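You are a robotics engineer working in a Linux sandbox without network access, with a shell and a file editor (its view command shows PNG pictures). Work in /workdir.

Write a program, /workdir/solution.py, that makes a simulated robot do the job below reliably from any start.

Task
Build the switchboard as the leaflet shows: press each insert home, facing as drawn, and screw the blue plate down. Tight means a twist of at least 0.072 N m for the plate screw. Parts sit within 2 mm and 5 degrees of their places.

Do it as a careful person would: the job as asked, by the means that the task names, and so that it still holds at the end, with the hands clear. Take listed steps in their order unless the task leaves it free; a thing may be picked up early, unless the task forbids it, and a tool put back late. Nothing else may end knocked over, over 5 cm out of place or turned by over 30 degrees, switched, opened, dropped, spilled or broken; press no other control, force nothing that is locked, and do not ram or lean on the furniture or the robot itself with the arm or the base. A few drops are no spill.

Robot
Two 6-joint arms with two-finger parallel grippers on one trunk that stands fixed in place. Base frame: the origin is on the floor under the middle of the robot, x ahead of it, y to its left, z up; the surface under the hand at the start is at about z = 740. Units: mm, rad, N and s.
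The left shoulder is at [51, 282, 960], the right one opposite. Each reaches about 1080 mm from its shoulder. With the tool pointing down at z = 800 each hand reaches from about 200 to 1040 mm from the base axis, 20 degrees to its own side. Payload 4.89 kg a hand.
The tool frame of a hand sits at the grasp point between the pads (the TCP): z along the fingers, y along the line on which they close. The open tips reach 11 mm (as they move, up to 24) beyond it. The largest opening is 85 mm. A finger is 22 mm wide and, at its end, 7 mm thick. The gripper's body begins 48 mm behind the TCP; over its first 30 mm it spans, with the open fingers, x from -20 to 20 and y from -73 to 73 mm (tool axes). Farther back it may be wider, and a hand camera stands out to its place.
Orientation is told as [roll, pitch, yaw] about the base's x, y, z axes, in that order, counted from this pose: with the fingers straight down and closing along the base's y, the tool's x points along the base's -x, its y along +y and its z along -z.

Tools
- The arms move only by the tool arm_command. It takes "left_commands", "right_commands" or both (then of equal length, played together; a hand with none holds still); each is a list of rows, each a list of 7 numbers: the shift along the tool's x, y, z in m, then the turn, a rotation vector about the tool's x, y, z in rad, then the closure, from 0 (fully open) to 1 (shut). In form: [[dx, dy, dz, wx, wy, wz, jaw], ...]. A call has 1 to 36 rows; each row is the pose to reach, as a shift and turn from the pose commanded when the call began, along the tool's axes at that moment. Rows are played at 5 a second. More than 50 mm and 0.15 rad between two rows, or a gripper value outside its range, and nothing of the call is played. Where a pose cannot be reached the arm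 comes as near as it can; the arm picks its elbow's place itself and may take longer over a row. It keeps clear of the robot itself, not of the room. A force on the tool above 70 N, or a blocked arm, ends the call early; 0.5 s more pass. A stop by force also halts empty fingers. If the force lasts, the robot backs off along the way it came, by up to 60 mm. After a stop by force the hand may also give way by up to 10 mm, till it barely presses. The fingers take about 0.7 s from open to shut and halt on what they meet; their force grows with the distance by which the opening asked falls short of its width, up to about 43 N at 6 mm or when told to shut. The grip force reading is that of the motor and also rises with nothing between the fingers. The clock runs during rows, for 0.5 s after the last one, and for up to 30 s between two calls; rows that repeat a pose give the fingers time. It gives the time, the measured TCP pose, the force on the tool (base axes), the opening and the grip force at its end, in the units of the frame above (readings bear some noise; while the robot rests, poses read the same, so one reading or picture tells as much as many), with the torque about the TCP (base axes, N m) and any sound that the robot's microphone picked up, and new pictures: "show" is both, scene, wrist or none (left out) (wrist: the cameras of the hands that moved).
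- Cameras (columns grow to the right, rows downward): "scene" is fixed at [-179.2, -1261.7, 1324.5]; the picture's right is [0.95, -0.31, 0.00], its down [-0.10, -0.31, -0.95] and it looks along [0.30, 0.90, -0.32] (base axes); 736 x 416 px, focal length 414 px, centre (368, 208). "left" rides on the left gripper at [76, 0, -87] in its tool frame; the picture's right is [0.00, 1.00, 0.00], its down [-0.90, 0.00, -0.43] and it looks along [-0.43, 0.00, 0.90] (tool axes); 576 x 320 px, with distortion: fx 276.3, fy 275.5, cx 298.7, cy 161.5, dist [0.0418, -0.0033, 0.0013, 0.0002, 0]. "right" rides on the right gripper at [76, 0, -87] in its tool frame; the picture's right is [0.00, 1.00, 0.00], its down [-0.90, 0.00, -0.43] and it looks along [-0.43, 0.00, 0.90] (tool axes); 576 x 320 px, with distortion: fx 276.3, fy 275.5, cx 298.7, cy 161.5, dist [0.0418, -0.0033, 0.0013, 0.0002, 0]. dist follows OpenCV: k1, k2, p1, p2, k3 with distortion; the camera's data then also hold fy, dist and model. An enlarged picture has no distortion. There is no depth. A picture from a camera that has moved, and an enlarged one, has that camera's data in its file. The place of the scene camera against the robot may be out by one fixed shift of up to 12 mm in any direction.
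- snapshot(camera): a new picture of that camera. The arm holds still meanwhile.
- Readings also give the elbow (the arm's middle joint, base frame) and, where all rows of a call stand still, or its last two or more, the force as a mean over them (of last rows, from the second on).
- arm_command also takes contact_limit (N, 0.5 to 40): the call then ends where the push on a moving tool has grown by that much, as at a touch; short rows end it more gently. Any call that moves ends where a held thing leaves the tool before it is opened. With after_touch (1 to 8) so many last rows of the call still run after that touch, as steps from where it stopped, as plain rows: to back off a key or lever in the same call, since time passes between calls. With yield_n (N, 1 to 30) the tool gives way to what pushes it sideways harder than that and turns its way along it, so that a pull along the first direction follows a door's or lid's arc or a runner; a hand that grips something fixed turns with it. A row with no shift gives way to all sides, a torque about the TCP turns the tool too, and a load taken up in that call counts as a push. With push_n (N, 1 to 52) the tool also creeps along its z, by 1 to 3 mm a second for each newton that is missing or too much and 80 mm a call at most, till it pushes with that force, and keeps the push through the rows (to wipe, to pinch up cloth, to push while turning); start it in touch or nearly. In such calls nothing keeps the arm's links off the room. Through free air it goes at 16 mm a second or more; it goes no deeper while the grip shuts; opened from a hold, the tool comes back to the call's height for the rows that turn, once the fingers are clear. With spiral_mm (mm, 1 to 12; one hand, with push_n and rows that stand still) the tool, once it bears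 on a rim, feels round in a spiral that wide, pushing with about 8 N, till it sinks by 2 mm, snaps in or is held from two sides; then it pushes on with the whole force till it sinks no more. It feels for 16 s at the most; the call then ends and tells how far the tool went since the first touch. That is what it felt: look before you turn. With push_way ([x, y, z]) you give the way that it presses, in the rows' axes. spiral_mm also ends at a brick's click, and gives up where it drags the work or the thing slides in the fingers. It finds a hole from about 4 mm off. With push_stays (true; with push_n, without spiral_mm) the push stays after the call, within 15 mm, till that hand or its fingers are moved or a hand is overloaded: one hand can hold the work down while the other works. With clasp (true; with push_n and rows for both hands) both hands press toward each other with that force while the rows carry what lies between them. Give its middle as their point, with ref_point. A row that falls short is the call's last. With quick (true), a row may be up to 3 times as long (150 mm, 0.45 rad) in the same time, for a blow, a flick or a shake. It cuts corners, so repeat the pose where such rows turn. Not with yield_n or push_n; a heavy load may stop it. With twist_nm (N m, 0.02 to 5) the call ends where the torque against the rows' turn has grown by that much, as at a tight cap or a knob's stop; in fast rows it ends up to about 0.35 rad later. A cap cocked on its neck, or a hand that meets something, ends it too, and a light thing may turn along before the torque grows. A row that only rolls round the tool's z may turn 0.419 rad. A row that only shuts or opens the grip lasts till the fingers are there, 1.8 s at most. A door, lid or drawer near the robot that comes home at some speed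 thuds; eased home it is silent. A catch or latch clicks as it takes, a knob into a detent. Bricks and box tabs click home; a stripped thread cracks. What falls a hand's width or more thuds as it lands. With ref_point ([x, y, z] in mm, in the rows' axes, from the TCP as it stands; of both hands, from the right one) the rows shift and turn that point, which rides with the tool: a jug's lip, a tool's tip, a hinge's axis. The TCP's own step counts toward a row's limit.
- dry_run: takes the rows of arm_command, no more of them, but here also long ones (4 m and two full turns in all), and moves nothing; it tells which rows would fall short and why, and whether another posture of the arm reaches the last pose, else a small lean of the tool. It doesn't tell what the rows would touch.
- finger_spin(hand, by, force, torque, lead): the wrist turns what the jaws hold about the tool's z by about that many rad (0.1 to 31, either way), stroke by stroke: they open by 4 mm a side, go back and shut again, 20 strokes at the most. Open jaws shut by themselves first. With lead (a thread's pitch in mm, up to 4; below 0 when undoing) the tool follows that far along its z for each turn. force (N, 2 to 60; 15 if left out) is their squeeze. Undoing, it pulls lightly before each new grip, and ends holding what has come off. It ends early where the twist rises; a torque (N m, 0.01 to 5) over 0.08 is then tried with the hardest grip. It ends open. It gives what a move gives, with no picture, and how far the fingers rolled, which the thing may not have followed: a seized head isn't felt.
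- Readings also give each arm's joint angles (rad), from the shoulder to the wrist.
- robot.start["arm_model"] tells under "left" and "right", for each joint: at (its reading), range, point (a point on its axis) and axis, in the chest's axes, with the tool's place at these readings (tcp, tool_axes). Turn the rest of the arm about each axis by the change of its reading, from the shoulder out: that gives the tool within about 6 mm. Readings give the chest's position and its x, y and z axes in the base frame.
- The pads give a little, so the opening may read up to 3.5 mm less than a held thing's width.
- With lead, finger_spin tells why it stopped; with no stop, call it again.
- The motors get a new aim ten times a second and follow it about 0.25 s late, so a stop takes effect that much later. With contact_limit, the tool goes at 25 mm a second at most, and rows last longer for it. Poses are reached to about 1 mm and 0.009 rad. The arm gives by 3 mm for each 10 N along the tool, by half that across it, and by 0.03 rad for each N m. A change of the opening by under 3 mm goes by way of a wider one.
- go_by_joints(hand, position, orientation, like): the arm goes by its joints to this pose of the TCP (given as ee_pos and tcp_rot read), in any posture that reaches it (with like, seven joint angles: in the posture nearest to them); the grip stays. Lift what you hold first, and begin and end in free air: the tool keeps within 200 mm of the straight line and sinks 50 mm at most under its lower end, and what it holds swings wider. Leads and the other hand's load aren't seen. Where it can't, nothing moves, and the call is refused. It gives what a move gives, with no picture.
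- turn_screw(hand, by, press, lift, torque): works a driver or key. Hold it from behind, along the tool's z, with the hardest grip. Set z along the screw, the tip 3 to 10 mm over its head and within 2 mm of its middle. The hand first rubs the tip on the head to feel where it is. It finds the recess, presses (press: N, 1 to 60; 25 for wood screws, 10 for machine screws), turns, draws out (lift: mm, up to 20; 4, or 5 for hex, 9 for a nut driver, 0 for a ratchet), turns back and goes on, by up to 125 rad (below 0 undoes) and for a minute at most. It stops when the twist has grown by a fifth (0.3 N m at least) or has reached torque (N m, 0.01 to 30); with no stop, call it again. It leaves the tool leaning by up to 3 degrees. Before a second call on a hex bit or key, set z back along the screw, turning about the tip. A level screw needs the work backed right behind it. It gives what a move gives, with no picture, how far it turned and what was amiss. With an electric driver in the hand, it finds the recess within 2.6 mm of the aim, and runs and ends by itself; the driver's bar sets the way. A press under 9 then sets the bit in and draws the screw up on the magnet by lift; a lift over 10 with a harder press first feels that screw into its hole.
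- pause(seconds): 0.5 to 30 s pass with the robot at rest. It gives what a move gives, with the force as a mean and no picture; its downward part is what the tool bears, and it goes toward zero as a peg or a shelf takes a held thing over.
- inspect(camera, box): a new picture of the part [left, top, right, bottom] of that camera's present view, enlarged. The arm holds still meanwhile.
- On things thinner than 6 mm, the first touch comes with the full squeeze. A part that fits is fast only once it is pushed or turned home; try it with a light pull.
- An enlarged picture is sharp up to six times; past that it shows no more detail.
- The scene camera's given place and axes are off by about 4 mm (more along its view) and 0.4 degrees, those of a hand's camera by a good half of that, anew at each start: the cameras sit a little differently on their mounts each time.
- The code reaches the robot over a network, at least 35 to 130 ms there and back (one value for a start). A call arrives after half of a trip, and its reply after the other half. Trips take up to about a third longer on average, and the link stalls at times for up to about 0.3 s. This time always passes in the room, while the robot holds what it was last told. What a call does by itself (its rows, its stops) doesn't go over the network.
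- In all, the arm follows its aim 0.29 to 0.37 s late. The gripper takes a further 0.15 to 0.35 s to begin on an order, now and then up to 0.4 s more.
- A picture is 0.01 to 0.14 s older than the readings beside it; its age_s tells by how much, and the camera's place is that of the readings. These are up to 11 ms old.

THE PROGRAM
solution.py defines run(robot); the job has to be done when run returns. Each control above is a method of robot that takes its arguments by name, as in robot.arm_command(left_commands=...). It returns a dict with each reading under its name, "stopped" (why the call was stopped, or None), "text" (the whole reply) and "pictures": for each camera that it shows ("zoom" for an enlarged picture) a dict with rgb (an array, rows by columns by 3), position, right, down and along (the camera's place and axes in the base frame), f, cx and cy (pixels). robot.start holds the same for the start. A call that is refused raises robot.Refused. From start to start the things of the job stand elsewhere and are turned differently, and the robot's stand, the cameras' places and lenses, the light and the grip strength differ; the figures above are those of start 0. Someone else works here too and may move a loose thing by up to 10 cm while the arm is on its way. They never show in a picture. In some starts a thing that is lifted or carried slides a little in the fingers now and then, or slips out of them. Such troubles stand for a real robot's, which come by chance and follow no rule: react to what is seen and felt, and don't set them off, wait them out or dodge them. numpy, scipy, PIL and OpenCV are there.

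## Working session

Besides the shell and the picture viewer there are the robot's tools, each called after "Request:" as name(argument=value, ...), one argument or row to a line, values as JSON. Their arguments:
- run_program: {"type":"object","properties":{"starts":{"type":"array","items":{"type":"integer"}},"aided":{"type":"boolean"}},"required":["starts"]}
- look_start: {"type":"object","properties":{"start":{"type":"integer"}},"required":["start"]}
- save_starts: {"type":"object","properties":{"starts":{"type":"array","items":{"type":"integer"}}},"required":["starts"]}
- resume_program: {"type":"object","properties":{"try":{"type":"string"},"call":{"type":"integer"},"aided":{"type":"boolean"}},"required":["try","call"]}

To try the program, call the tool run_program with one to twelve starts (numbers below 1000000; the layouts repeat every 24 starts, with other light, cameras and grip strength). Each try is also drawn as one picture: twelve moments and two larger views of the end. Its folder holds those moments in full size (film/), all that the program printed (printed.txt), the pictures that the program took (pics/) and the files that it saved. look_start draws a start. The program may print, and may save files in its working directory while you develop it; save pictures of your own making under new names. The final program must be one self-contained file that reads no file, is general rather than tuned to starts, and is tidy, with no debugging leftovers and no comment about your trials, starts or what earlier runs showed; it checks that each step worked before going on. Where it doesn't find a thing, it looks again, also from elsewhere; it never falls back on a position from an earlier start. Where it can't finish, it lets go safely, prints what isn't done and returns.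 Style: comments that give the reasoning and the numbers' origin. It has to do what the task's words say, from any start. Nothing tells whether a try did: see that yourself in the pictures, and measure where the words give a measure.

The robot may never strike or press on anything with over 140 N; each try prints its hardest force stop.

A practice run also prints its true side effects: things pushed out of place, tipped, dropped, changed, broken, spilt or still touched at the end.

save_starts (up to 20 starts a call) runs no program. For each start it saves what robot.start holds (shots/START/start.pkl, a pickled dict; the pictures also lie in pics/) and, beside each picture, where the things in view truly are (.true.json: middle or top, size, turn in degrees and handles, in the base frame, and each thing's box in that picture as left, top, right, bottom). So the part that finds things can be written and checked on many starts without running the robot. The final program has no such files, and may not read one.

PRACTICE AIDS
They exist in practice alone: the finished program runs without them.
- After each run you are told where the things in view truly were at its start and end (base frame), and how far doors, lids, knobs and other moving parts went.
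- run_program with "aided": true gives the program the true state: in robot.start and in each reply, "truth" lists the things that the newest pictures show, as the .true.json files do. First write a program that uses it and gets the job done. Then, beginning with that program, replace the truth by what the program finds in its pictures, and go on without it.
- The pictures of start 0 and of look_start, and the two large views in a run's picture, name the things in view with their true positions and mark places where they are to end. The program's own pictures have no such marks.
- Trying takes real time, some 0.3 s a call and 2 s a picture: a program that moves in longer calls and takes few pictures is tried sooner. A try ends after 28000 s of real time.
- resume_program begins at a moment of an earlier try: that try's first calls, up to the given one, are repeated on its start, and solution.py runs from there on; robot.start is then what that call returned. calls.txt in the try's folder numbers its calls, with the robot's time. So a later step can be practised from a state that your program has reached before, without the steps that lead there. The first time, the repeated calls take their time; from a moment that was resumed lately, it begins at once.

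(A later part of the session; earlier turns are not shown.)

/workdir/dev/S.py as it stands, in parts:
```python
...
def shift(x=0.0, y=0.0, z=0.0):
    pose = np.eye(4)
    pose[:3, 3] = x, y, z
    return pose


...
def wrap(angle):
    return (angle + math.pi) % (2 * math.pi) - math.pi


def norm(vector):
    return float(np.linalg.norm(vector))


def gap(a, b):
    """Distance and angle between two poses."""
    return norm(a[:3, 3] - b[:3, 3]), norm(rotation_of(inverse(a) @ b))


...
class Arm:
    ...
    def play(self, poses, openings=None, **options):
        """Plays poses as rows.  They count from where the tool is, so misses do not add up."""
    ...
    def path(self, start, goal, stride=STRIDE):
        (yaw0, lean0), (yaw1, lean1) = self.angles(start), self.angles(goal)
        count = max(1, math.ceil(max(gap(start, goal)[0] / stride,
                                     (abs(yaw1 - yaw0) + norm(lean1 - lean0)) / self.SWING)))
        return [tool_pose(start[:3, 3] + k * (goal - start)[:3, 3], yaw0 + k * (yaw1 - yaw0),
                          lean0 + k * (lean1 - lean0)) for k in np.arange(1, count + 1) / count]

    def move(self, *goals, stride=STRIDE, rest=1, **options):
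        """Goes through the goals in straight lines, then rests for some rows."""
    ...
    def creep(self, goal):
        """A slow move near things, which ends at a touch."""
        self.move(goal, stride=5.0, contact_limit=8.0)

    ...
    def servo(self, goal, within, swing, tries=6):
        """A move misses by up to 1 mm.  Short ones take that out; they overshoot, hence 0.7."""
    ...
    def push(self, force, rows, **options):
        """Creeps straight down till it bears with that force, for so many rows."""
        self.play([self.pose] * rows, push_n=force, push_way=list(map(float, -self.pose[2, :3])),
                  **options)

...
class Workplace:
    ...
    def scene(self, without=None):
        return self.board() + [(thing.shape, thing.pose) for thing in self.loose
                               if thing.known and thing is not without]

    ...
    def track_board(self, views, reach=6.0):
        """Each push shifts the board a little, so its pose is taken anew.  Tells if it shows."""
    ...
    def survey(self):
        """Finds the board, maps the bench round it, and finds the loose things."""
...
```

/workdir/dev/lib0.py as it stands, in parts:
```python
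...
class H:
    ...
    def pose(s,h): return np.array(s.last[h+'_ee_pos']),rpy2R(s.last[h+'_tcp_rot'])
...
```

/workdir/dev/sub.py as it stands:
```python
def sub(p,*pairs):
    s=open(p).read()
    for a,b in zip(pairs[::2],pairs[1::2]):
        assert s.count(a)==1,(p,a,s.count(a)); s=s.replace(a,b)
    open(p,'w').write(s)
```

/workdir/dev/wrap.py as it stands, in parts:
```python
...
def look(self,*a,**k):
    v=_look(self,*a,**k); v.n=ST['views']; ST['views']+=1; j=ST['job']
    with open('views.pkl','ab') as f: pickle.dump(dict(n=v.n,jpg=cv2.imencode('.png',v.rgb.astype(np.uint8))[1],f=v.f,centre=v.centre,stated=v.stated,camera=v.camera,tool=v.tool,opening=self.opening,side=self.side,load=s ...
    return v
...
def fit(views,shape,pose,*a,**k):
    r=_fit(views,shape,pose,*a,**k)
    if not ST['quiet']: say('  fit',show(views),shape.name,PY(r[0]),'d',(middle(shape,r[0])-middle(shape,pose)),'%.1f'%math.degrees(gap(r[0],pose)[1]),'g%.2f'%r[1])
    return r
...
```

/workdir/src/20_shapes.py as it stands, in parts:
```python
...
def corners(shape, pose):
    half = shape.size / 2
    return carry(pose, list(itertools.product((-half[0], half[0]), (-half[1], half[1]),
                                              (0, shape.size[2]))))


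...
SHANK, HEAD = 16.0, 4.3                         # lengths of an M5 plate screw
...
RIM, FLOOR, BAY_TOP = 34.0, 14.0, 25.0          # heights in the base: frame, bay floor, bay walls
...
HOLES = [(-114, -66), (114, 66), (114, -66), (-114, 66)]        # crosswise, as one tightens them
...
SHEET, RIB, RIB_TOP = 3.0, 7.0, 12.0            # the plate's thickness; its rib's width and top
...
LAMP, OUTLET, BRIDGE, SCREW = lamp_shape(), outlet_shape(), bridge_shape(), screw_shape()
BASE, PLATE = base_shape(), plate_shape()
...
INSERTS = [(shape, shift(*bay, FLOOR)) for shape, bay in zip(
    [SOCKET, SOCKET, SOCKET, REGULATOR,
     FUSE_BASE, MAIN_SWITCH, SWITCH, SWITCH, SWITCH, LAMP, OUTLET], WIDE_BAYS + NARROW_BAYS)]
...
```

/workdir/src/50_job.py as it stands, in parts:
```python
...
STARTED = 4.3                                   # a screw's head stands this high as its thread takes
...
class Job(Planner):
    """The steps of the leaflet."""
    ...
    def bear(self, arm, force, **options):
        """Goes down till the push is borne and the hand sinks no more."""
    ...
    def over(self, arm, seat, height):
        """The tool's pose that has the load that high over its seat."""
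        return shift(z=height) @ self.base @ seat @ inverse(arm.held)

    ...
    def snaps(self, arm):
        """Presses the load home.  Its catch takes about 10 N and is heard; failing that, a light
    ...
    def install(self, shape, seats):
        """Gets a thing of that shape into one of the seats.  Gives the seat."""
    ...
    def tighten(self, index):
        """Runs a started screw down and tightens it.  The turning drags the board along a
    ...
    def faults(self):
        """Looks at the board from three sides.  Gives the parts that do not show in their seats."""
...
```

```bash
cd /workdir && cat src/50_job.py; cat dev/wrap.py dev/mk.sh
```

```text
# ------------------------------------------------------------------------------------ the job

STARTED = 4.3                                   # a screw's head stands this high as its thread takes
PITCH = 0.8                                     # of an M5 thread
TWIST = 0.1                                     # N m: the 0.072 asked, and twice the reading's noise
STROKE = 0.6                                    # the fingers turn a head this far to either side


class Job(Planner):
    """The steps of the leaflet."""

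    TRIES = 12                                  # for each part; a relay uses one up, too

    def __init__(self, robot):
        super().__init__(robot)
        self.tight = set()

    # ---- taking and leaving

    def pick(self, plan):
        """Takes a thing.  It may have been moved, so it is looked at all the way down."""
        arm, thing, grasp = plan.arm, plan.thing, plan.grasp
        shape, others, thing.pose = thing.shape, self.scene(thing), plan.pose
        arm.asked = grasp.width + PLAY
        self.travel(arm, thing.pose @ grasp.tool @ shift(z=-75))
        pose, grade = recognise([arm.look(corners(shape, thing.pose), 15)], shape, thing.pose,
                                others, 8)
        if grade > self.LIKELY:
            thing.pose = pose
        elif self.measure(thing) < self.LIKELY:
            thing.known = False
            raise Trouble("it is not where it was seen")
        distance, angle = gap(thing.pose, plan.pose)
        if distance > 10 or angle > 0.3:
            raise Trouble("it lies otherwise than it seemed from afar")
        arm.asked = grasp.width + PLAY
        self.travel(arm, thing.pose @ grasp.tool @ shift(z=-45))

        thing.known = False                     # from here on, a failure leaves its place in doubt
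        arm.creep(thing.pose @ grasp.tool @ shift(z=-1))
        arm.servo(thing.pose @ grasp.tool, 0.6, 0.02)
        if self.follow(arm, thing, others) < self.FAINT:
            raise Trouble("it is not between the fingers")
        arm.servo(thing.pose @ grasp.tool, 1.0, 0.04)
        arm.grip(0)
        if not grasp.width - 4.5 < arm.opening < grasp.width + 3:
            closed = arm.opening
            arm.grip(max(closed, grasp.width) + PLAY)
            raise Trouble(f"the fingers closed to {closed:.0f} mm, not {grasp.width:.0f}")
        # Closing has lined it up with the pads; the picture tells the rest.
        off = inverse(thing.pose @ grasp.tool) @ arm.pose
        thing.pose = arm.pose @ shift(-off[0, 3], 0, -off[2, 3]) @ inverse(grasp.tool)
        self.follow(arm, thing, others, (0.5, 0.5, 0.05, 0, 0, 0.02 * (shape is not SCREW)))
        arm.load, arm.held, arm.width = thing, inverse(arm.pose) @ thing.pose, grasp.width
        if not self.comes_up(arm):
            arm.release(PLAY)
            raise Trouble("it does not come up")

    def follow(self, arm, thing, others, freedom=None):
        """Fits a thing at the fingers anew.  Gives the grade."""
        view = arm.look(corners(thing.shape, thing.pose))
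        pose, grade = fit([view], thing.shape, thing.pose,
                          freedom or leeway(thing.shape, thing.pose), others=others)
        if grade > self.FAINT:
            thing.pose = pose
        return grade

    def comes_up(self, arm):
        """A light pull: 4 N is more than any loose part weighs, and less than the board."""
        arm.play(arm.path(arm.pose, shift(z=12) @ arm.pose, 4.0), contact_limit=4.0)
        return not arm.stopped

    def check_hold(self, arm):
        """A carried thing may have slid down between the pads, or swung about their axis."""
        shape, pose = arm.load.shape, arm.load.pose
        view = arm.look(corners(shape, pose), 10)
        across = np.cross(arm.pose[:3, 1], UP)
        axes = np.array([across, np.cross(UP, across), UP]).T
        freedom = (1, 1, 3, 0.02, 0.05, 0.02) if shape is PLATE else (0.05, 0.3, 3, 0, 0.1, 0)
        seen, grade = max((fit([view], shape, shift(z=-drop) @ pose, freedom, (3, 1.5, 0.6),
                               self.scene(), axes) for drop in (0, 4)),
                          key=lambda result: result[1])
        # For a small thing the fit scatters by 1 mm at its corners, so less is not believed.
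        moved = np.linalg.norm(corners(shape, seen) - corners(shape, pose), axis=1).max()
        if grade > self.LIKELY and (moved > 1.5 or shape is PLATE):
            arm.held, arm.load.pose = inverse(arm.pose) @ seen, seen
            if gap(seen, pose)[1] > 0.2:
                raise Trouble("it has swung in the fingers")

    def bear(self, arm, force, **options):
        """Goes down till the push is borne and the hand sinks no more."""
        for _ in range(5):
            height = arm.pose[2, 3]
            arm.push(force, 10, **options)
            if arm.force[2] > force / 2 and height - arm.pose[2, 3] < 1:
                return
        raise Trouble("nothing bears it")

    def set_down(self, arm, pose):
        thing = arm.load
        self.travel(arm, shift(z=55) @ pose @ inverse(arm.held))
        self.check_hold(arm)
        arm.creep(shift(z=4) @ pose @ inverse(arm.held))
        arm.servo(shift(z=3) @ pose @ inverse(arm.held), 2, 0.05)
        self.bear(arm, 3)
        arm.release(PLAY)
        arm.move(arm.pose @ shift(z=-30), stride=6.0)
        thing.pose, thing.known = shift(*(thing.pose - pose)[:2, 3]) @ pose, True

    def recover(self):
        """After a failure: leaves what is held on a free place, and gets the hand clear."""
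        arm = self.busy
        for _ in range(3):
            try:
                if arm.load:
                    grasp = Grasp(inverse(arm.held), arm.width, 0.0)
                    spot = self.resting_place(arm, arm.load.shape, grasp,
                                              self.spots_for(arm.load, arm),
                                              self.hazards(arm.load))[1]
                    if spot is None:
                        break
                    self.set_down(arm, spot)
                arm.rise(40)
                return
            except Trouble as trouble:
                print(f"While getting clear: {trouble}")
        if arm.load:                            # no free place could be had: where it is, then
            arm.push(3, 36)
            arm.release(PLAY)
        arm.rise(40)

    # ---- putting in place

    def over(self, arm, seat, height):
        """The tool's pose that has the load that high over its seat."""
        return shift(z=height) @ self.base @ seat @ inverse(arm.held)

    def bring(self, arm, seat, height):
        """Carries the load over its seat, and looks at both from there.  Gives the view."""
        for _ in range(3):
            self.travel(arm, self.over(arm, seat, height))
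            self.check_hold(arm)
            view = arm.look()
            if self.track_board([view]):
                return view
            if not self.track_board([view], 25):
                self.find_board(arm)
        raise Trouble("the board does not show under the hand")

    def snaps(self, arm):
        """Presses the load home.  Its catch takes about 10 N and is heard; failing that, a light
        pull tells.  Giving way sideways lets the bay's walls centre it."""
        for force in 12, 12, 20:
            arm.push(force, 12, yield_n=2)
            if "snap" in arm.text:
                return True
        arm.move(shift(z=0.3 * arm.force[2]) @ arm.pose)
        return not self.comes_up(arm)

    def press_in(self, arm, seat):
        for _ in range(3):
            # From 50 mm it clears all that is in the base; from 14 mm its foot is 3 mm over the
            # bay's walls.
            first = self.bring(arm, seat, 50)
            arm.move(self.over(arm, seat, 45))
            arm.creep(self.over(arm, seat, 18))
            self.track_board([first, arm.look()], 2)
            arm.move(self.over(arm, seat, 14), stride=3.0)
            arm.servo(self.over(arm, seat, 14), 0.5, 0.008)
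            if self.snaps(arm):
                arm.release(6)
                return
            arm.rise(30)
        raise Trouble("it does not snap in")

    def lay_plate(self, arm, seat):
        """Its windows have 0.9 mm of play round the inserts, which stand up to 22 mm over it."""
        for _ in range(4):
            self.bring(arm, seat, 45)
            arm.move(self.over(arm, seat, 35))
            for height in 24, 13:
                arm.creep(self.over(arm, seat, height))
                arm.servo(self.over(arm, seat, height), 0.4, 0.004, 8)
            self.bear(arm, 6, yield_n=1)
            if arm.pose[2, 3] - self.over(arm, seat, 0)[2, 3] < 3:
                arm.release(3.5)                # the inserts leave the fingers no more room
                return
            arm.rise(30)
        raise Trouble("it does not go down over the inserts")

    def start_screw(self, arm, seat):
        """Its tip goes 11.7 mm into the hole before the thread takes."""
        for _ in range(3):
            self.bring(arm, seat, SHANK + 30)
            arm.move(self.over(arm, seat, SHANK + 24))
            arm.creep(self.over(arm, seat, SHANK + 3))
            arm.servo(self.over(arm, seat, SHANK + 2), 0.3, 0.05, 10)
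            self.bear(arm, 3, yield_n=1)
            for _ in range(2):                  # on the plate's rim, then on the base's
                if arm.pose[2, 3] - self.over(arm, seat, STARTED)[2, 3] > 4:
                    arm.push(4, 6, spiral_mm=3)
            if abs(arm.pose[2, 3] - self.over(arm, seat, STARTED)[2, 3]) <= 4:
                arm.release(4)
                return
            arm.rise(30)
        raise Trouble("it does not find its hole")

    def install(self, shape, seats):
        """Gets a thing of that shape into one of the seats.  Gives the seat."""
        put = {PLATE: self.lay_plate, SCREW: self.start_screw}.get(shape, self.press_in)
        failures = 0
        for _ in range(self.TRIES):
            for thing in self.loose:
                if thing.shape is shape and not thing.known:
                    self.seek(thing)
            try:
                plan = self.plan(shape, seats, 0.3 * max(0, failures - 1))
                self.pick(plan)
                if plan.seat is None:
                    self.set_down(plan.arm, plan.spot)
                    continue
                put(plan.arm, plan.seat)
            except Trouble as trouble:
                print(f"The {shape.name}: {trouble}; trying again.")
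                failures += 1
                self.recover()
                continue
            self.loose.remove(plan.thing)
            self.fitted.append((shape, shift(z=STARTED * (shape is SCREW)) @ plan.seat))
            plan.arm.rise(30)
            return plan.seat
        raise Trouble(f"the {shape.name} could not be put in")

    # ---- tightening

    def strokes(self, arm, at, count, step):
        """Turns a head with the finger tips: shut, clockwise, open by 2 mm a side, back.

        Gives how far the last stroke got if the twist rose to TWIST, else None.
        """
        # Only a pure roll may be as long as 0.4 rad a row.
        longest = 0.4 if norm(lean_of(at(0))) < 0.01 else arm.SWING
        forth, back = (np.linspace(-STROKE, STROKE, math.ceil(2 * STROKE / size - 1e-6) + 1)
                       for size in (min(step, longest), longest))
        stroke = ([(angle, 0) for angle in [*forth, STROKE]]
                  + [(angle, 13) for angle in [*back[::-1], -STROKE]])
        while count > 0:
            many = min(count, 35 // len(stroke))
            angles, openings = zip((-STROKE, 13), *stroke * many)
            arm.play([at(angle) for angle in angles], openings, twist_nm=TWIST)
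            if arm.stopped:
                if "torque" not in arm.stopped:
                    raise Trouble(f"the turning was stopped ({arm.stopped})")
                gone = gap(arm.pose, at(-STROKE))[1]
                arm.grip(13)
                arm.move(at(-STROKE))
                return gone
            count -= many
        return None

    def tighten(self, index):
        """Runs a started screw down and tightens it.  The turning drags the board along a
        little, so the head is found anew every twelve strokes."""
        stalls, height = 0, STARTED
        for _ in range(15):
            seat = shift(z=-self.fitted[index][1][2, 3] + RIM + SHEET - SHANK) @ self.fitted[index][1]
            plan = self.endings(SCREW, [seat], (-STROKE - 0.1, 0, STROKE + 0.1), 0.01)[0]
            arm, axis, level = plan.arm, self.base @ plan.seat, 2.5

            def at(angle, lift=0.0):
                return shift(z=level + lift) @ axis @ turn(z=-angle) @ plan.grasp.tool

            try:
                arm.asked = 24.0
                self.travel(arm, at(0, 32))
                view = arm.look()
                if not self.track_board([view]):
                    if not self.track_board([view], 25):
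                        self.find_board(arm)
                    continue
                axis, views = self.base @ plan.seat, []
                for angle in STROKE, -STROKE:
                    arm.move(arm.drawn_in(at(angle, 25)), rest=2)
                    views.append(arm.look(corners(SCREW, axis), 8))
                others = [part for part in self.scene() if part[0] is not SCREW]
                head, grade = max((fit(views, SCREW, shift(z=guess) @ axis, (1, 1, 3, 0, 0, 0),
                                       others=others) for guess in (0.5, 2.5, STARTED)),
                                  key=lambda result: result[1])
                if grade > self.FAINT:
                    height = head[2, 3] - axis[2, 3]
                    axis = shift(*(head - axis)[:2, 3]) @ axis
                if stalls >= 3 and height < 1.2:
                    self.fitted[index] = SCREW, seat
                    self.tight.add(index)
                    return

                # The seated head is only 3.5 mm high, so the plate's level is felt, and the
                # tips work 0.7 mm over it.
                arm.asked = 13.0
                arm.move(arm.drawn_in(at(0, 20)))
                arm.creep(at(0, 3))
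                arm.servo(at(0, 2), 0.4, 0.05)
                self.bear(arm, 4)
                felt = arm.pose[2, 3] - at(0)[2, 3]
                if felt > 2.5:
                    raise Trouble(f"the finger tips bear {felt:.0f} mm over the plate")
                level += felt + 0.7
                arm.move(at(0))
                arm.move(at(-STROKE))
                # Fast strokes would swing the board round once the head seats, so the last
                # 0.7 mm go slowly.  It is tight when three strokes in a row stall.
                fast = min(12, round((height - 0.7) / PITCH * math.pi / STROKE))
                stalls = 0
                if fast > 2:
                    self.strokes(arm, at, fast, 0.4)
                    height -= fast * STROKE / math.pi * PITCH
                else:
                    for _ in range(12):
                        gone = self.strokes(arm, at, 1, 0.1)
                        stalls = 0 if gone is None else stalls + 1 if gone < STROKE else 1
                        if stalls == 3:
                            break
                arm.move(at(0))
                arm.rise(25)
            except Trouble as trouble:
                print(f"Tightening a screw: {trouble}; trying again.")
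                arm.grip(13)
                arm.rise(25)
        raise Trouble("a screw did not come tight")

    # ---- the whole

    def faults(self):
        """Looks at the board from three sides.  Gives the parts that do not show in their seats."""
        centre = carry(self.base, [0, 0, RIM])
        views = self.views_of(self.nearest(centre), centre,
                              [(angle, 0.35, 250) for angle in (-1.5, 0, 1.5)],
                              corners(BASE, self.base))
        self.track_board(views)
        parts, faults = self.board(), []
        for index, (shape, pose) in enumerate(parts[1:]):
            seen, grade = fit(views, shape, pose, (1, 1, 3, 0, 0, 0.03), (4, 2, 1),
                              parts[:index + 1] + parts[index + 2:])
            if shape is not SCREW and (grade < self.FAINT or gap(seen, pose)[0] > 2.5):
                faults.append(index)
        return faults

    def build(self):
        self.survey()
        for shape, seat in INSERTS:
            self.install(shape, [seat])
        for index in self.faults():
            print(f"The {self.fitted[index][0].name} does not show as home.")
        self.install(PLATE, [shift(z=RIM)])
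        # The plate has more play than the screws, so all four are started before any is tightened.
        seats = [shift(x, y, RIM + SHEET - SHANK) for x, y in HOLES]
        free = list(seats)
        while free:
            used = self.install(SCREW, free)
            free = [seat for seat in free if gap(seat, used)[0] > 1]
        for seat in seats:
            self.tighten(min(range(len(self.fitted)), key=lambda k: gap(self.fitted[k][1], seat)[0]))
        for index in self.faults():
            print(f"Not done: the {self.fitted[index][0].name} does not show as home.")


def run(robot):
    job = Job(robot)
    try:
        job.build()
    except Trouble as trouble:
        left = [thing.shape.name for thing in job.loose] if job.loose or job.fitted else ["all"]
        print(f"Stopped: {trouble}.  Not put in: {', '.join(left) or 'nothing'}.  "
              f"Screws tight: {len(job.tight)} of 4.")
    try:
        job.recover()
        for arm in job.arms:
            job.park(arm)
    except Trouble as trouble:
        print(f"The hands are not parked: {trouble}.")


# ---- dev wrapper
import pickle, time, sys, contextlib, traceback
np.set_printoptions(suppress=True, precision=1, linewidth=250)
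def P6(T): return np.r_[T[:3, 3], np.degrees(rotation_of(T))].round(1)
def PY(T): return '(%.1f %.1f %.1f y%.1f t%.1f)'%(*T[:3,3],math.degrees(yaw_of(T)),math.degrees(tilt_of(T)))
def PT(T): return '[%.1f %.1f %.1f y%.0f l%.2f]'%(*T[:3,3],math.degrees(yaw_of(T@DOWN)),norm(lean_of(T)))
ST=dict(depth=0,t=0,views=0,quiet=0,job=None,calls=0)
def show(x):
    if isinstance(x,Shape): return x.name
    if isinstance(x,Thing): return x.shape.name+PY(x.pose)
    if isinstance(x,Arm): return x.side
    if isinstance(x,Plan): return 'Plan(%.2f %s %s w%.0f %s %s)'%(x.cost,x.arm.side,show(x.thing),x.grasp.width,PT(x.pose@x.grasp.tool) if x.thing else '', 'seat'+PY(x.seat) if x.seat is not None else 'spot'+PY(x.spot))
    if isinstance(x,View): return 'v%d'%getattr(x,'n',-1)
    if isinstance(x,np.ndarray) and x.shape==(4,4): return PY(x)
    if isinstance(x,(float,np.floating)): return '%.2f'%x
    if isinstance(x,(list,tuple)): return '['+' '.join(show(i) for i in x[:6])+']' if not(x and isinstance(x[0],tuple) and isinstance(x[0][0],Shape)) else '..'
    if callable(x): return ''
    return str(x)
def say(*a): print('%5.0f'%ST['t'],' '*ST['depth']+' '.join(map(str,a)),flush=True)
def trace(owner,name,head=True,after=None):
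    f=getattr(owner,name)
    def g(self,*a,**k):
        if head: say('>',name,*map(show,a))
        ST['depth']+=1
        try: r=f(self,*a,**k)
        except Trouble as e:
            ST['depth']-=1; say('!',name,e); raise
        ST['depth']-=1
        if r is not None or not head or after: say('<',name,*([] if head else map(show,a)),'->',show(r),after(self,*a) if after else '')
        return r
    setattr(owner,name,g)
def armstate(a,*x): return '%s F%s w%.1f %s %s'%(PT(a.pose),a.force,a.opening,[l for l in a.text.split('\n') if l.startswith(('heard','the '))] or '',a.stopped[:70])
for n in 'find_board','seek','survey','pick','set_down','recover','press_in','lay_plate','start_screw','install','tighten','faults': trace(Job,n)
trace(Job,'calibrate',after=lambda s,a:(P6(a.fix),a.bias,PY(s.base)))
for n in 'measure','plan','guesses','comes_up','strokes','is_none':
    if hasattr(Job,n): trace(Job,n,False)
trace(Job,'track_board',False,lambda s,*a:PY(s.base))
trace(Job,'check_hold',False,lambda s,a:P6(a.held@DOWN))
for n in 'push','grip': trace(Arm,n,False,armstate)
trace(Arm,'servo',False,lambda a,g,*x:(a.pose-g)[:3,3])
_read=Arm.read
def read(self,reply): ST['t']=reply['t']; ST['calls']+=1; self.reply=reply; _read(self,reply)
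Arm.read=read
_look=Arm.look
def look(self,*a,**k):
    v=_look(self,*a,**k); v.n=ST['views']; ST['views']+=1; j=ST['job']
    with open('views.pkl','ab') as f: pickle.dump(dict(n=v.n,jpg=cv2.imencode('.png',v.rgb.astype(np.uint8))[1],f=v.f,centre=v.centre,stated=v.stated,camera=v.camera,tool=v.tool,opening=self.opening,side=self.side,load=self.load and (self.load.shape.name,self.held),scene=[(s.name,p) for s,p in j.scene()],lost=[(t.shape.name,t.pose) for t in j.loose if not t.known]),f)
    return v
Arm.look=look
_fit=fit
def fit(views,shape,pose,*a,**k):
    r=_fit(views,shape,pose,*a,**k)
    if not ST['quiet']: say('  fit',show(views),shape.name,PY(r[0]),'d',(middle(shape,r[0])-middle(shape,pose)),'%.1f'%math.degrees(gap(r[0],pose)[1]),'g%.2f'%r[1])
    return r
_rec=recognise
def recognise(views,shape,pose,*a,**k):
    ST['quiet']+=1; r=_rec(views,shape,pose,*a,**k); ST['quiet']-=1
    if r[1]>0.3 or len(views)<5: say('  rec',show(views),shape.name,PY(r[0]),'d',(middle(shape,r[0])-middle(shape,pose)),'%.1f'%math.degrees(gap(r[0],pose)[1]),'g%.2f'%r[1])
    return r
_init=Job.__init__
def init(self,robot): ST['job']=self; _init(self,robot)
Job.__init__=init
_learn=Job.learn
def learn(self,views):
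    _learn(self,views); b=self.bench; np.savez_compressed('bench.npz',bare=b.bare,large=b.large,clutter=b.clutter)
Job.learn=learn
_run=run
def run(robot):
    t0=time.time(); real=sys.stdout; notes=[]
    class Tee:
        def __init__(s,f): s.f=f
        def write(s,x):
            s.f.write(x)
            if x[:1].isalpha(): notes.append(x[:90])
        def flush(s): s.f.flush()
    with open('out.txt','w') as f, contextlib.redirect_stdout(Tee(f)):
        try: _run(robot)
        except Exception: traceback.print_exc(file=f); notes.append(traceback.format_exc()[-300:])
    print('%.0fs real, %d calls, %d views'%(time.time()-t0,ST['calls'],ST['views']),*notes[:12],sep='\n')
#!/bin/bash
# usage: mk.sh [extra files]; builds solution.py from src plus extras, and dev/S.py for offline use
cd /workdir; cat src/*.py "$@" > solution.py; cat src/*.py dev/dbg.py > dev/S.py; python3 -m py_compile solution.py
```

```bash
cd /workdir && cat > /tmp/e1.py <<'EOF'
import sys; sys.path.insert(0,'dev')
from sub import sub
sub('src/50_job.py','''        freedom = (1, 1, 3, 0.02, 0.05, 0.02) if shape is PLATE else (0.05, 0.3, 3, 0, 0.1, 0)
        seen, grade = max((fit([view], shape, shift(z=-drop) @ pose, freedom, (3, 1.5, 0.6),
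                               self.scene(), axes) for drop in (0, 4)),
                          key=lambda result: result[1])
        # For a small thing the fit scatters by 1 mm at its corners, so less is not believed.
        moved = np.linalg.norm(corners(shape, seen) - corners(shape, pose), axis=1).max()
        if grade > self.LIKELY and (moved > 1.5 or shape is PLATE):
''','''
        def fitted(*freedom):
            return max((fit([view], shape, shift(z=-drop) @ pose, freedom, (3, 1.5, 0.6),
                            self.scene(), axes) for drop in (0, 4)), key=lambda result: result[1])

        if shape is PLATE:
            seen, grade = fitted(1, 1, 3, 0.02, 0.05, 0.02)
        else:
            # One view tells a small thing's tilt only to 0.1 rad and its slide to 1.5 mm, so a
            # tilt has to fit clearly better, and a lesser slide is not believed.
            seen, grade = fitted(0.05, 0.05, 3, 0, 0, 0)
            swung, better = fitted(0.05, 0.3, 3, 0, 0.1, 0)
            if better > grade + 0.15 and gap(swung, pose)[1] > 0.1:
                seen, grade = swung, better
            elif gap(seen, pose)[0] < 1.5:
                return
        if grade > self.LIKELY:
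''',
'''    def snaps(self, arm):
        """Presses the load home.  Its catch takes about 10 N and is heard; failing that, a light
        pull tells.  Giving way sideways lets the bay's walls centre it."""
        for force in 12, 12, 20:
            arm.push(force, 12, yield_n=2)
            if "snap" in arm.text:
                return True
''','''    def snaps(self, arm, seat):
        """Presses the load home.  Its catch takes about 10 N and is heard; failing that, a light
        pull tells.  Giving way sideways lets the bay's walls centre it; where it stands on top
        of them, 10 mm up, it feels round for the bay."""
        for attempt, force in enumerate((12, 12, 20)):
            if attempt and self.height_over(arm, seat) > 6:
                arm.push(12, 6, spiral_mm=3)
            else:
                arm.push(force, 12, yield_n=2)
            if "snap" in arm.text:
                return True
''',
'''            if self.snaps(arm):''','''            if self.snaps(arm, seat):''',
'''    def bring(self, arm, seat, height):''','''    def height_over(self, arm, seat):
        return arm.pose[2, 3] - self.over(arm, seat, 0)[2, 3]

    def bring(self, arm, seat, height):''',
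'''            self.bring(arm, seat, 45)
            arm.move(self.over(arm, seat, 35))
            for height in 24, 13:
                arm.creep(self.over(arm, seat, height))
                arm.servo(self.over(arm, seat, height), 0.4, 0.004, 8)
            self.bear(arm, 6, yield_n=1)
            if arm.pose[2, 3] - self.over(arm, seat, 0)[2, 3] < 3:
''','''            first = self.bring(arm, seat, 45)
            arm.move(self.over(arm, seat, 35))
            arm.creep(self.over(arm, seat, 25))
            self.track_board([first, arm.look()], 2)
            arm.servo(self.over(arm, seat, 24), 0.4, 0.004, 8)
            arm.play(arm.path(arm.pose, self.over(arm, seat, 13), 4.0), contact_limit=3.0)
            if not arm.stopped:
                arm.servo(self.over(arm, seat, 13), 0.4, 0.004, 8)
            self.bear(arm, 6, yield_n=1)
            if self.height_over(arm, seat) > 6:
                arm.push(6, 6, spiral_mm=3)
            if self.height_over(arm, seat) < 3:
''',
'''                if arm.pose[2, 3] - self.over(arm, seat, STARTED)[2, 3] > 4:
                    arm.push(4, 6, spiral_mm=3)
            if abs(arm.pose[2, 3] - self.over(arm, seat, STARTED)[2, 3]) <= 4:
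''','''                if self.height_over(arm, seat) > STARTED + 4:
                    arm.push(4, 6, spiral_mm=3)
            if abs(self.height_over(arm, seat) - STARTED) <= 4:
''')
sub('dev/wrap.py','large=b.large','open=b.open')
EOF
python3 /tmp/e1.py && cat > dev/skip.py <<'EOF'

# ---- dev: skip the inserts
INSERTS_ALL = INSERTS
def _build(self):
    self.survey()
    self.install(PLATE, [shift(z=RIM)])
    seats = [shift(x, y, RIM + SHEET - SHANK) for x, y in HOLES]
    free = list(seats)
    while free:
        used = self.install(SCREW, free)
        free = [seat for seat in free if gap(seat, used)[0] > 1]
    for seat in seats:
        self.tighten(min(range(len(self.fitted)), key=lambda k: gap(self.fitted[k][1], seat)[0]))
    for index in self.faults():
        print(f"Not done: the {self.fitted[index][0].name} does not show as home.")
Job.build=_build
EOF
dev/mk.sh dev/wrap.py dev/skip.py && cat dev/t16.py dev/t20.py && ls runs | tail -8; nproc; free -g
```

```text
import sys; sys.path.insert(0,'dev')
from S import *
from mont import mont
INV={v:k for k,v in NAMES.items()}
ims=[];lab=[]
def place(T):
    w=Workplace.__new__(Workplace); w.bench=Bench(); w.chance=np.random.default_rng(0); w.base=T[0][1]; w.fitted=[]; w.loose=[Thing(*t) for t in T[1:]]; return w
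for s in map(int,sys.argv[1:]):
    L=pickle.load(open('runs/019_start%s/log.pkl'%s,'rb')); T=truth_all(s,L)
    D=[d for n,d in L if n=='drop']; C=[d for n,d in L if n=='close']
    w0=place(T); w0.learn([load_view(d) for n,d in L if n=='whole'])
    for i in range(0,len(D),3):
        sh=BY[D[i]['shape']]; hint=D[i]['hint']; V=[load_view(d) for d in D[i:i+3]]
        old=[c for c in C if c['shape']==sh.name][0]['pose']
        T=[t for t in T if not(t[0] is sh and gap(t[1],old)[0]<3)]
        tr=[t for t in D[i]['truth'] if t['name']==INV[sh] and all(norm(np.array(t['centre'][:2])-p[:2,3])>3 for a,p in T if a is sh)]
        w=place(T); w.bench=w0.bench; t0=time.time(); ok=w.track_board(V); T[0]=(BASE,w.base)
        out=w.guesses(V,sh,hint)
        print(s,sh.name[:8],ok,tr and tr[0]['centre'],'%.1fs'%(time.time()-t0),[(round(float(recognise(V,sh,o,w.scene(),1)[1]),2),*map(int,middle(sh,o)),int(math.degrees(tilt_of(o)))) for o in out[:3]],flush=True)
        if not out: continue
        p=out[0]; T.append((sh,p))
        c=np.array(tr[0]['centre']) if tr else middle(sh,p)
        for v in V[:2]:
            im=draw(v,sh,p,[],s=2); u=(v.pixels(c)*2).astype(int); im=cv2.copyMakeBorder(im,70,70,70,70,0); u=u.clip(0,[1151,639]); ims.append(im[u[1]:u[1]+140,u[0]:u[0]+140]); lab.append('%d %s'%(s,sh.name[:4]))
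mont(ims,10,'v/%s.png'%('a' if sys.argv[1]=='0' else 'b'),lab)
import sys; sys.path.insert(0,'dev')
from S import *
def surveys():
    for run in '020_start0','020_start1','020_start4':
        V=load_run('runs/'+run); yield run,[view_of(V[n]) for n in (6,7,8,9,15,16,17,18)],[s for s in view_of(V[22]).scene if s[0] is not SCREW]
    for s in 0,6,14,19,20,21:
        L=pickle.load(open('runs/019_start%s/log.pkl'%s,'rb')); T=truth_all(s,L)
        yield '019_%d %s'%(s,[tuple(map(int,p[:2,3])) for a,p in T if a is SCREW]),[load_view(d) for n,d in L if n=='whole'],[t for t in T if t[0] is not SCREW]
if __name__=='__main__':
  for run,vs,scene in surveys():
    print(run,len(vs))
    ev=[Evidence(v,scene) for v in vs]; B=Bench()
    plain, seen = np.zeros((2, *B.bare.shape))
    for item in ev:
        odd, free = item.read(cv2.dilate(item.odd, disc(1)), B.grid); plain += free & (odd < 0.4); seen += free
    taken=(plain<=seen/2).astype(np.float32); known=B.grown((B.heights(scene)>TABLE).astype(np.uint8),10)
    B.learn(ev,scene)
    ok=(cv2.blur(taken*(1-known),(20,20))<0.3)&(known==0)&(B.grown(B.large.astype(np.uint8),-40)==0)
    b=scene[0][1][:2,3]; low,high=b-(300,480),b+(400,620)
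    for p,l in scan(ev,SCREW,shift(z=TABLE),low,high,10,lambda s:B.under(ok,s)):
        q,g=recognise(vs,SCREW,p,scene,4); print(P6(q)[:2].round().astype(int),'%.2f %.2f'%(l,g),end=' | ')
    print()
019_start14
019_start19
019_start20
019_start21
019_start6
020_start0
020_start1
020_start4
2
               total        used        free      shared  buff/cache   available
Mem:               3           0           3           0           0           3
Swap:              0           0           0
```

Request:
run_program(
  starts=[1,2,3,5],
)

```text
start 1: the program ran to its end; ended at 400 s after 200 calls; force stops 0; side effects: sb screw is still touched; picture: runs/021_start1/film.png
truly, at the start (base frame, mm): wooden switchboard base middle [592.0, -133.0, 757.0], turned -91.0 degrees; blue face plate middle [543.0, -389.0, 746.0], turned 1.0 degrees; three pin socket middle [682.0, 158.0, 755.0], turned -177.0 degrees; three pin socket middle [609.0, 305.0, 755.0], turned -45.0 degrees; three pin socket middle [722.0, -217.0, 755.0], turned 103.0 degrees; iron regulator middle [799.0, 10.0, 759.0], turned -22.0 degrees; fuse base middle [664.0, 26.0, 755.0], turned -78.0 degrees; red main switch middle [550.0, 158.0, 757.0], turned 6.0 degrees; cream switch middle [909.0, 206.0, 757.0], turned -12.0 degrees; cream switch middle [841.0, 208.0, 757.0], turned 100.0 degrees; cream switch middle [575.0, 221.0, 757.0], turned -94.0 degrees; green pilot lamp middle [695.0, 230.0, 756.0], turned 152.0 degrees; black charging outlet middle [605.0, 93.0, 755.0], turned -114.0 degrees; white fuse bridge middle [855.0, 160.0, 752.0], turned 150.0 degrees; plate screw middle [598.0, -277.0, 750.0], turned -112.0 degrees; plate screw middle [512.0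, 82.0, 750.0], turned -143.0 degrees
truly, at the end (base frame, mm): wooden switchboard base middle [593.0, -133.0, 757.0], turned -91.0 degrees; blue face plate middle [592.0, -134.0, 780.0], turned -90.0 degrees; three pin socket middle [682.0, 158.0, 755.0], turned -177.0 degrees; three pin socket middle [609.0, 305.0, 755.0], turned -45.0 degrees; three pin socket middle [722.0, -217.0, 755.0], turned 103.0 degrees; iron regulator middle [799.0, 10.0, 759.0], turned -22.0 degrees; fuse base middle [664.0, 26.0, 755.0], turned -78.0 degrees; red main switch middle [550.0, 158.0, 757.0], turned 6.0 degrees; cream switch middle [909.0, 206.0, 757.0], turned -12.0 degrees; cream switch middle [841.0, 208.0, 757.0], turned 100.0 degrees; cream switch middle [575.0, 221.0, 757.0], turned -94.0 degrees; green pilot lamp middle [695.0, 230.0, 756.0], turned 152.0 degrees; black charging outlet middle [605.0, 93.0, 755.0], turned -114.0 degrees; white fuse bridge middle [855.0, 160.0, 752.0], turned 150.0 degrees; plate screw middle [658.0, -249.0, 788.0], turned 118.0 degrees; screw rack middle [480.0, -105.0, 746.0], turned -90.0 degrees
561s real, 144 calls, 58 views
The screw: it left the fingers; trying again.
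While getting clear: the right arm stopped short (stopped in row 2 (right hand): the held 
T)),math.degrees(tilt_of(T)))
                                                                                                    ~~~~~~~^^^
  File "solution.py", line 765, in tilt_of
    return math.acos(min(1.0, pose[2, 2]))
           ~~~~~~~~~^^^^^^^^^^^^^^^^^^^^^^
ValueError: math domain error

start 2: the program ran to its end; ended at 332 s after 141 calls; force stops 0; side effects: sb screw is still touched; picture: runs/021_start2/film.png
truly, at the start (base frame, mm): wooden switchboard base middle [789.0, -3.0, 757.0], turned 88.0 degrees; blue face plate middle [767.0, -239.0, 746.0], turned -6.0 degrees; three pin socket middle [645.0, 355.0, 755.0], turned 10.0 degrees; three pin socket middle [949.0, 313.0, 755.0], turned 83.0 degrees; three pin socket middle [890.0, 385.0, 755.0], turned 57.0 degrees; iron regulator middle [940.0, -96.0, 759.0], turned -24.0 degrees; fuse base middle [870.0, 224.0, 755.0], turned 36.0 degrees; red main switch middle [706.0, 316.0, 757.0], turned 18.0 degrees; cream switch middle [667.0, 136.0, 757.0], turned 79.0 degrees; cream switch middle [1078.0, 360.0, 757.0], turned -135.0 degrees; cream switch middle [644.0, 262.0, 757.0], turned 11.0 degrees; green pilot lamp middle [760.0, 239.0, 756.0], turned -58.0 degrees; black charging outlet middle [744.0, 171.0, 755.0], turned 167.0 degrees; white fuse bridge middle [910.0, 0.0, 752.0], turned -174.0 degrees; plate screw middle [982.0, 144.0, 750.0], turned -168.0 degrees; plate screw middle [827.0, 158.0, 750.0], turned -49.0 degrees
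truly, at the end (base frame, mm): wooden switchboard base middle [789.0, -3.0, 757.0], turned 88.0 degrees; blue face plate middle [789.0, -3.0, 780.0], turned 88.0 degrees; three pin socket middle [645.0, 355.0, 755.0], turned 10.0 degrees; three pin socket middle [949.0, 313.0, 755.0], turned 83.0 degrees; three pin socket middle [890.0, 385.0, 755.0], turned 57.0 degrees; iron regulator middle [940.0, -96.0, 759.0], turned -24.0 degrees; fuse base middle [870.0, 224.0, 755.0], turned 36.0 degrees; red main switch middle [706.0, 316.0, 757.0], turned 18.0 degrees; cream switch middle [667.0, 136.0, 757.0], turned 79.0 degrees; cream switch middle [644.0, 262.0, 757.0], turned 11.0 degrees; green pilot lamp middle [700.0, 214.0, 756.0], turned -58.0 degrees; black charging outlet middle [744.0, 171.0, 755.0], turned 167.0 degrees; white fuse bridge middle [910.0, 0.0, 752.0], turned -174.0 degrees; plate screw middle [982.0, 144.0, 750.0], turned -168.0 degrees; plate screw middle [685.0, 256.0, 750.0], turned 162.0 degrees; plate screw middle [720.0, -116.0, 789.0], turned -60.0 degrees
468s real, 93 calls, 50 views
T)),math.degrees(tilt_of(T)))
                                                                                                    ~~~~~~~^^^
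  File "solution.py", line 765, in tilt_of
    return math.acos(min(1.0, pose[2, 2]))
           ~~~~~~~~~^^^^^^^^^^^^^^^^^^^^^^
ValueError: math domain error

start 3: the program ran to its end; ended at 327 s after 152 calls; force stops 0; side effects: sb screw is still touched; picture: runs/021_start3/film.png
truly, at the start (base frame, mm): wooden switchboard base middle [842.0, -77.0, 757.0], turned -92.0 degrees; blue face plate middle [795.0, -330.0, 746.0], turned 0.0 degrees; three pin socket middle [936.0, 201.0, 755.0], turned -40.0 degrees; three pin socket middle [768.0, 293.0, 755.0], turned 52.0 degrees; three pin socket middle [983.0, 304.0, 755.0], turned -104.0 degrees; iron regulator middle [966.0, -101.0, 759.0], turned 162.0 degrees; fuse base middle [698.0, 162.0, 755.0], turned 18.0 degrees; red main switch middle [779.0, 133.0, 757.0], turned 132.0 degrees; cream switch middle [844.0, 165.0, 757.0], turned 79.0 degrees; cream switch middle [743.0, 77.0, 757.0], turned 84.0 degrees; cream switch middle [906.0, 322.0, 757.0], turned 94.0 degrees; green pilot lamp middle [717.0, 372.0, 756.0], turned -81.0 degrees; black charging outlet middle [672.0, -220.0, 755.0], turned -111.0 degrees; white fuse bridge middle [952.0, -28.0, 752.0], turned -157.0 degrees; plate screw middle [703.0, 228.0, 750.0], turned 167.0 degrees; plate screw middle [850.0, 250.0, 750.0], turned 174.0 degrees
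truly, at the end (base frame, mm): wooden switchboard base middle [842.0, -77.0, 757.0], turned -92.0 degrees; blue face plate middle [842.0, -77.0, 780.0], turned -92.0 degrees; three pin socket middle [936.0, 201.0, 755.0], turned -40.0 degrees; three pin socket middle [768.0, 293.0, 755.0], turned 52.0 degrees; three pin socket middle [983.0, 304.0, 755.0], turned -104.0 degrees; iron regulator middle [966.0, -101.0, 759.0], turned 162.0 degrees; fuse base middle [698.0, 162.0, 755.0], turned 18.0 degrees; red main switch middle [779.0, 133.0, 757.0], turned 132.0 degrees; cream switch middle [844.0, 165.0, 757.0], turned 79.0 degrees; cream switch middle [743.0, 77.0, 757.0], turned 84.0 degrees; cream switch middle [906.0, 322.0, 757.0], turned 94.0 degrees; green pilot lamp middle [717.0, 372.0, 756.0], turned -81.0 degrees; white fuse bridge middle [952.0, -28.0, 752.0], turned -157.0 degrees; plate screw middle [703.0, 228.0, 750.0], turned 167.0 degrees; plate screw middle [850.0, 250.0, 750.0], turned 174.0 degrees; plate screw middle [905.0, -193.0, 788.0], turned 88.0 degrees
480s real, 107 calls, 47 views
T)),math.degrees(tilt_of(T)))
                                                                                                    ~~~~~~~^^^
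  File "solution.py", line 765, in tilt_of
    return math.acos(min(1.0, pose[2, 2]))
           ~~~~~~~~~^^^^^^^^^^^^^^^^^^^^^^
ValueError: math domain error

start 5: the program ran to its end; ended at 1657 s after 605 calls; force stops 3, the hardest at 70 N; side effects: none; picture: runs/021_start5/film.png
truly, at the start (base frame, mm): wooden switchboard base middle [805.0, -52.0, 757.0], turned -98.0 degrees; blue face plate middle [797.0, -284.0, 746.0], turned 2.0 degrees; three pin socket middle [978.0, 13.0, 755.0], turned -78.0 degrees; three pin socket middle [650.0, 407.0, 755.0], turned 23.0 degrees; three pin socket middle [786.0, 355.0, 755.0], turned 19.0 degrees; iron regulator middle [884.0, 131.0, 759.0], turned 68.0 degrees; fuse base middle [801.0, 184.0, 755.0], turned 147.0 degrees; red main switch middle [667.0, 170.0, 757.0], turned 75.0 degrees; cream switch middle [779.0, 434.0, 757.0], turned -121.0 degrees; cream switch middle [813.0, 125.0, 757.0], turned 70.0 degrees; cream switch middle [650.0, 332.0, 757.0], turned 130.0 degrees; green pilot lamp middle [662.0, 260.0, 756.0], turned 114.0 degrees; black charging outlet middle [947.0, 296.0, 755.0], turned -138.0 degrees; white fuse bridge middle [716.0, 188.0, 752.0], turned -9.0 degrees; plate screw middle [742.0, 139.0, 750.0], turned 0.0 degrees; plate screw middle [953.0, -45.0, 750.0], turned 64.0 degrees
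truly, at the end (base frame, mm): wooden switchboard base middle [807.0, -53.0, 757.0], turned -99.0 degrees; blue face plate middle [807.0, -53.0, 780.0], turned -100.0 degrees; three pin socket middle [650.0, 407.0, 755.0], turned 23.0 degrees; three pin socket middle [786.0, 355.0, 755.0], turned 19.0 degrees; iron regulator middle [884.0, 131.0, 759.0], turned 68.0 degrees; fuse base middle [801.0, 184.0, 755.0], turned 147.0 degrees; red main switch middle [667.0, 170.0, 757.0], turned 75.0 degrees; cream switch middle [779.0, 434.0, 757.0], turned -121.0 degrees; cream switch middle [813.0, 125.0, 757.0], turned 70.0 degrees; cream switch middle [650.0, 332.0, 757.0], turned 130.0 degrees; green pilot lamp middle [662.0, 260.0, 756.0], turned 114.0 degrees; black charging outlet middle [947.0, 296.0, 755.0], turned -138.0 degrees; white fuse bridge middle [716.0, 188.0, 752.0], turned -9.0 degrees; plate screw middle [854.0, -176.0, 776.0], turned 42.0 degrees; plate screw middle [761.0, 71.0, 771.0], turned -75.0 degrees
1742s real, 507 calls, 100 views
Tightening a screw: the turning was stopped (stopped in row 5 (right hand): the force on t
Tightening a screw: the turning was stopped (stopped in row 5 (right hand): the force on t
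Tightening a screw: the turning was stopped (stopped in row 5 (right hand): the force on t
Stopped: a screw did not come tight.  Not put in: main switch, pilot lamp, regulator, crea
```

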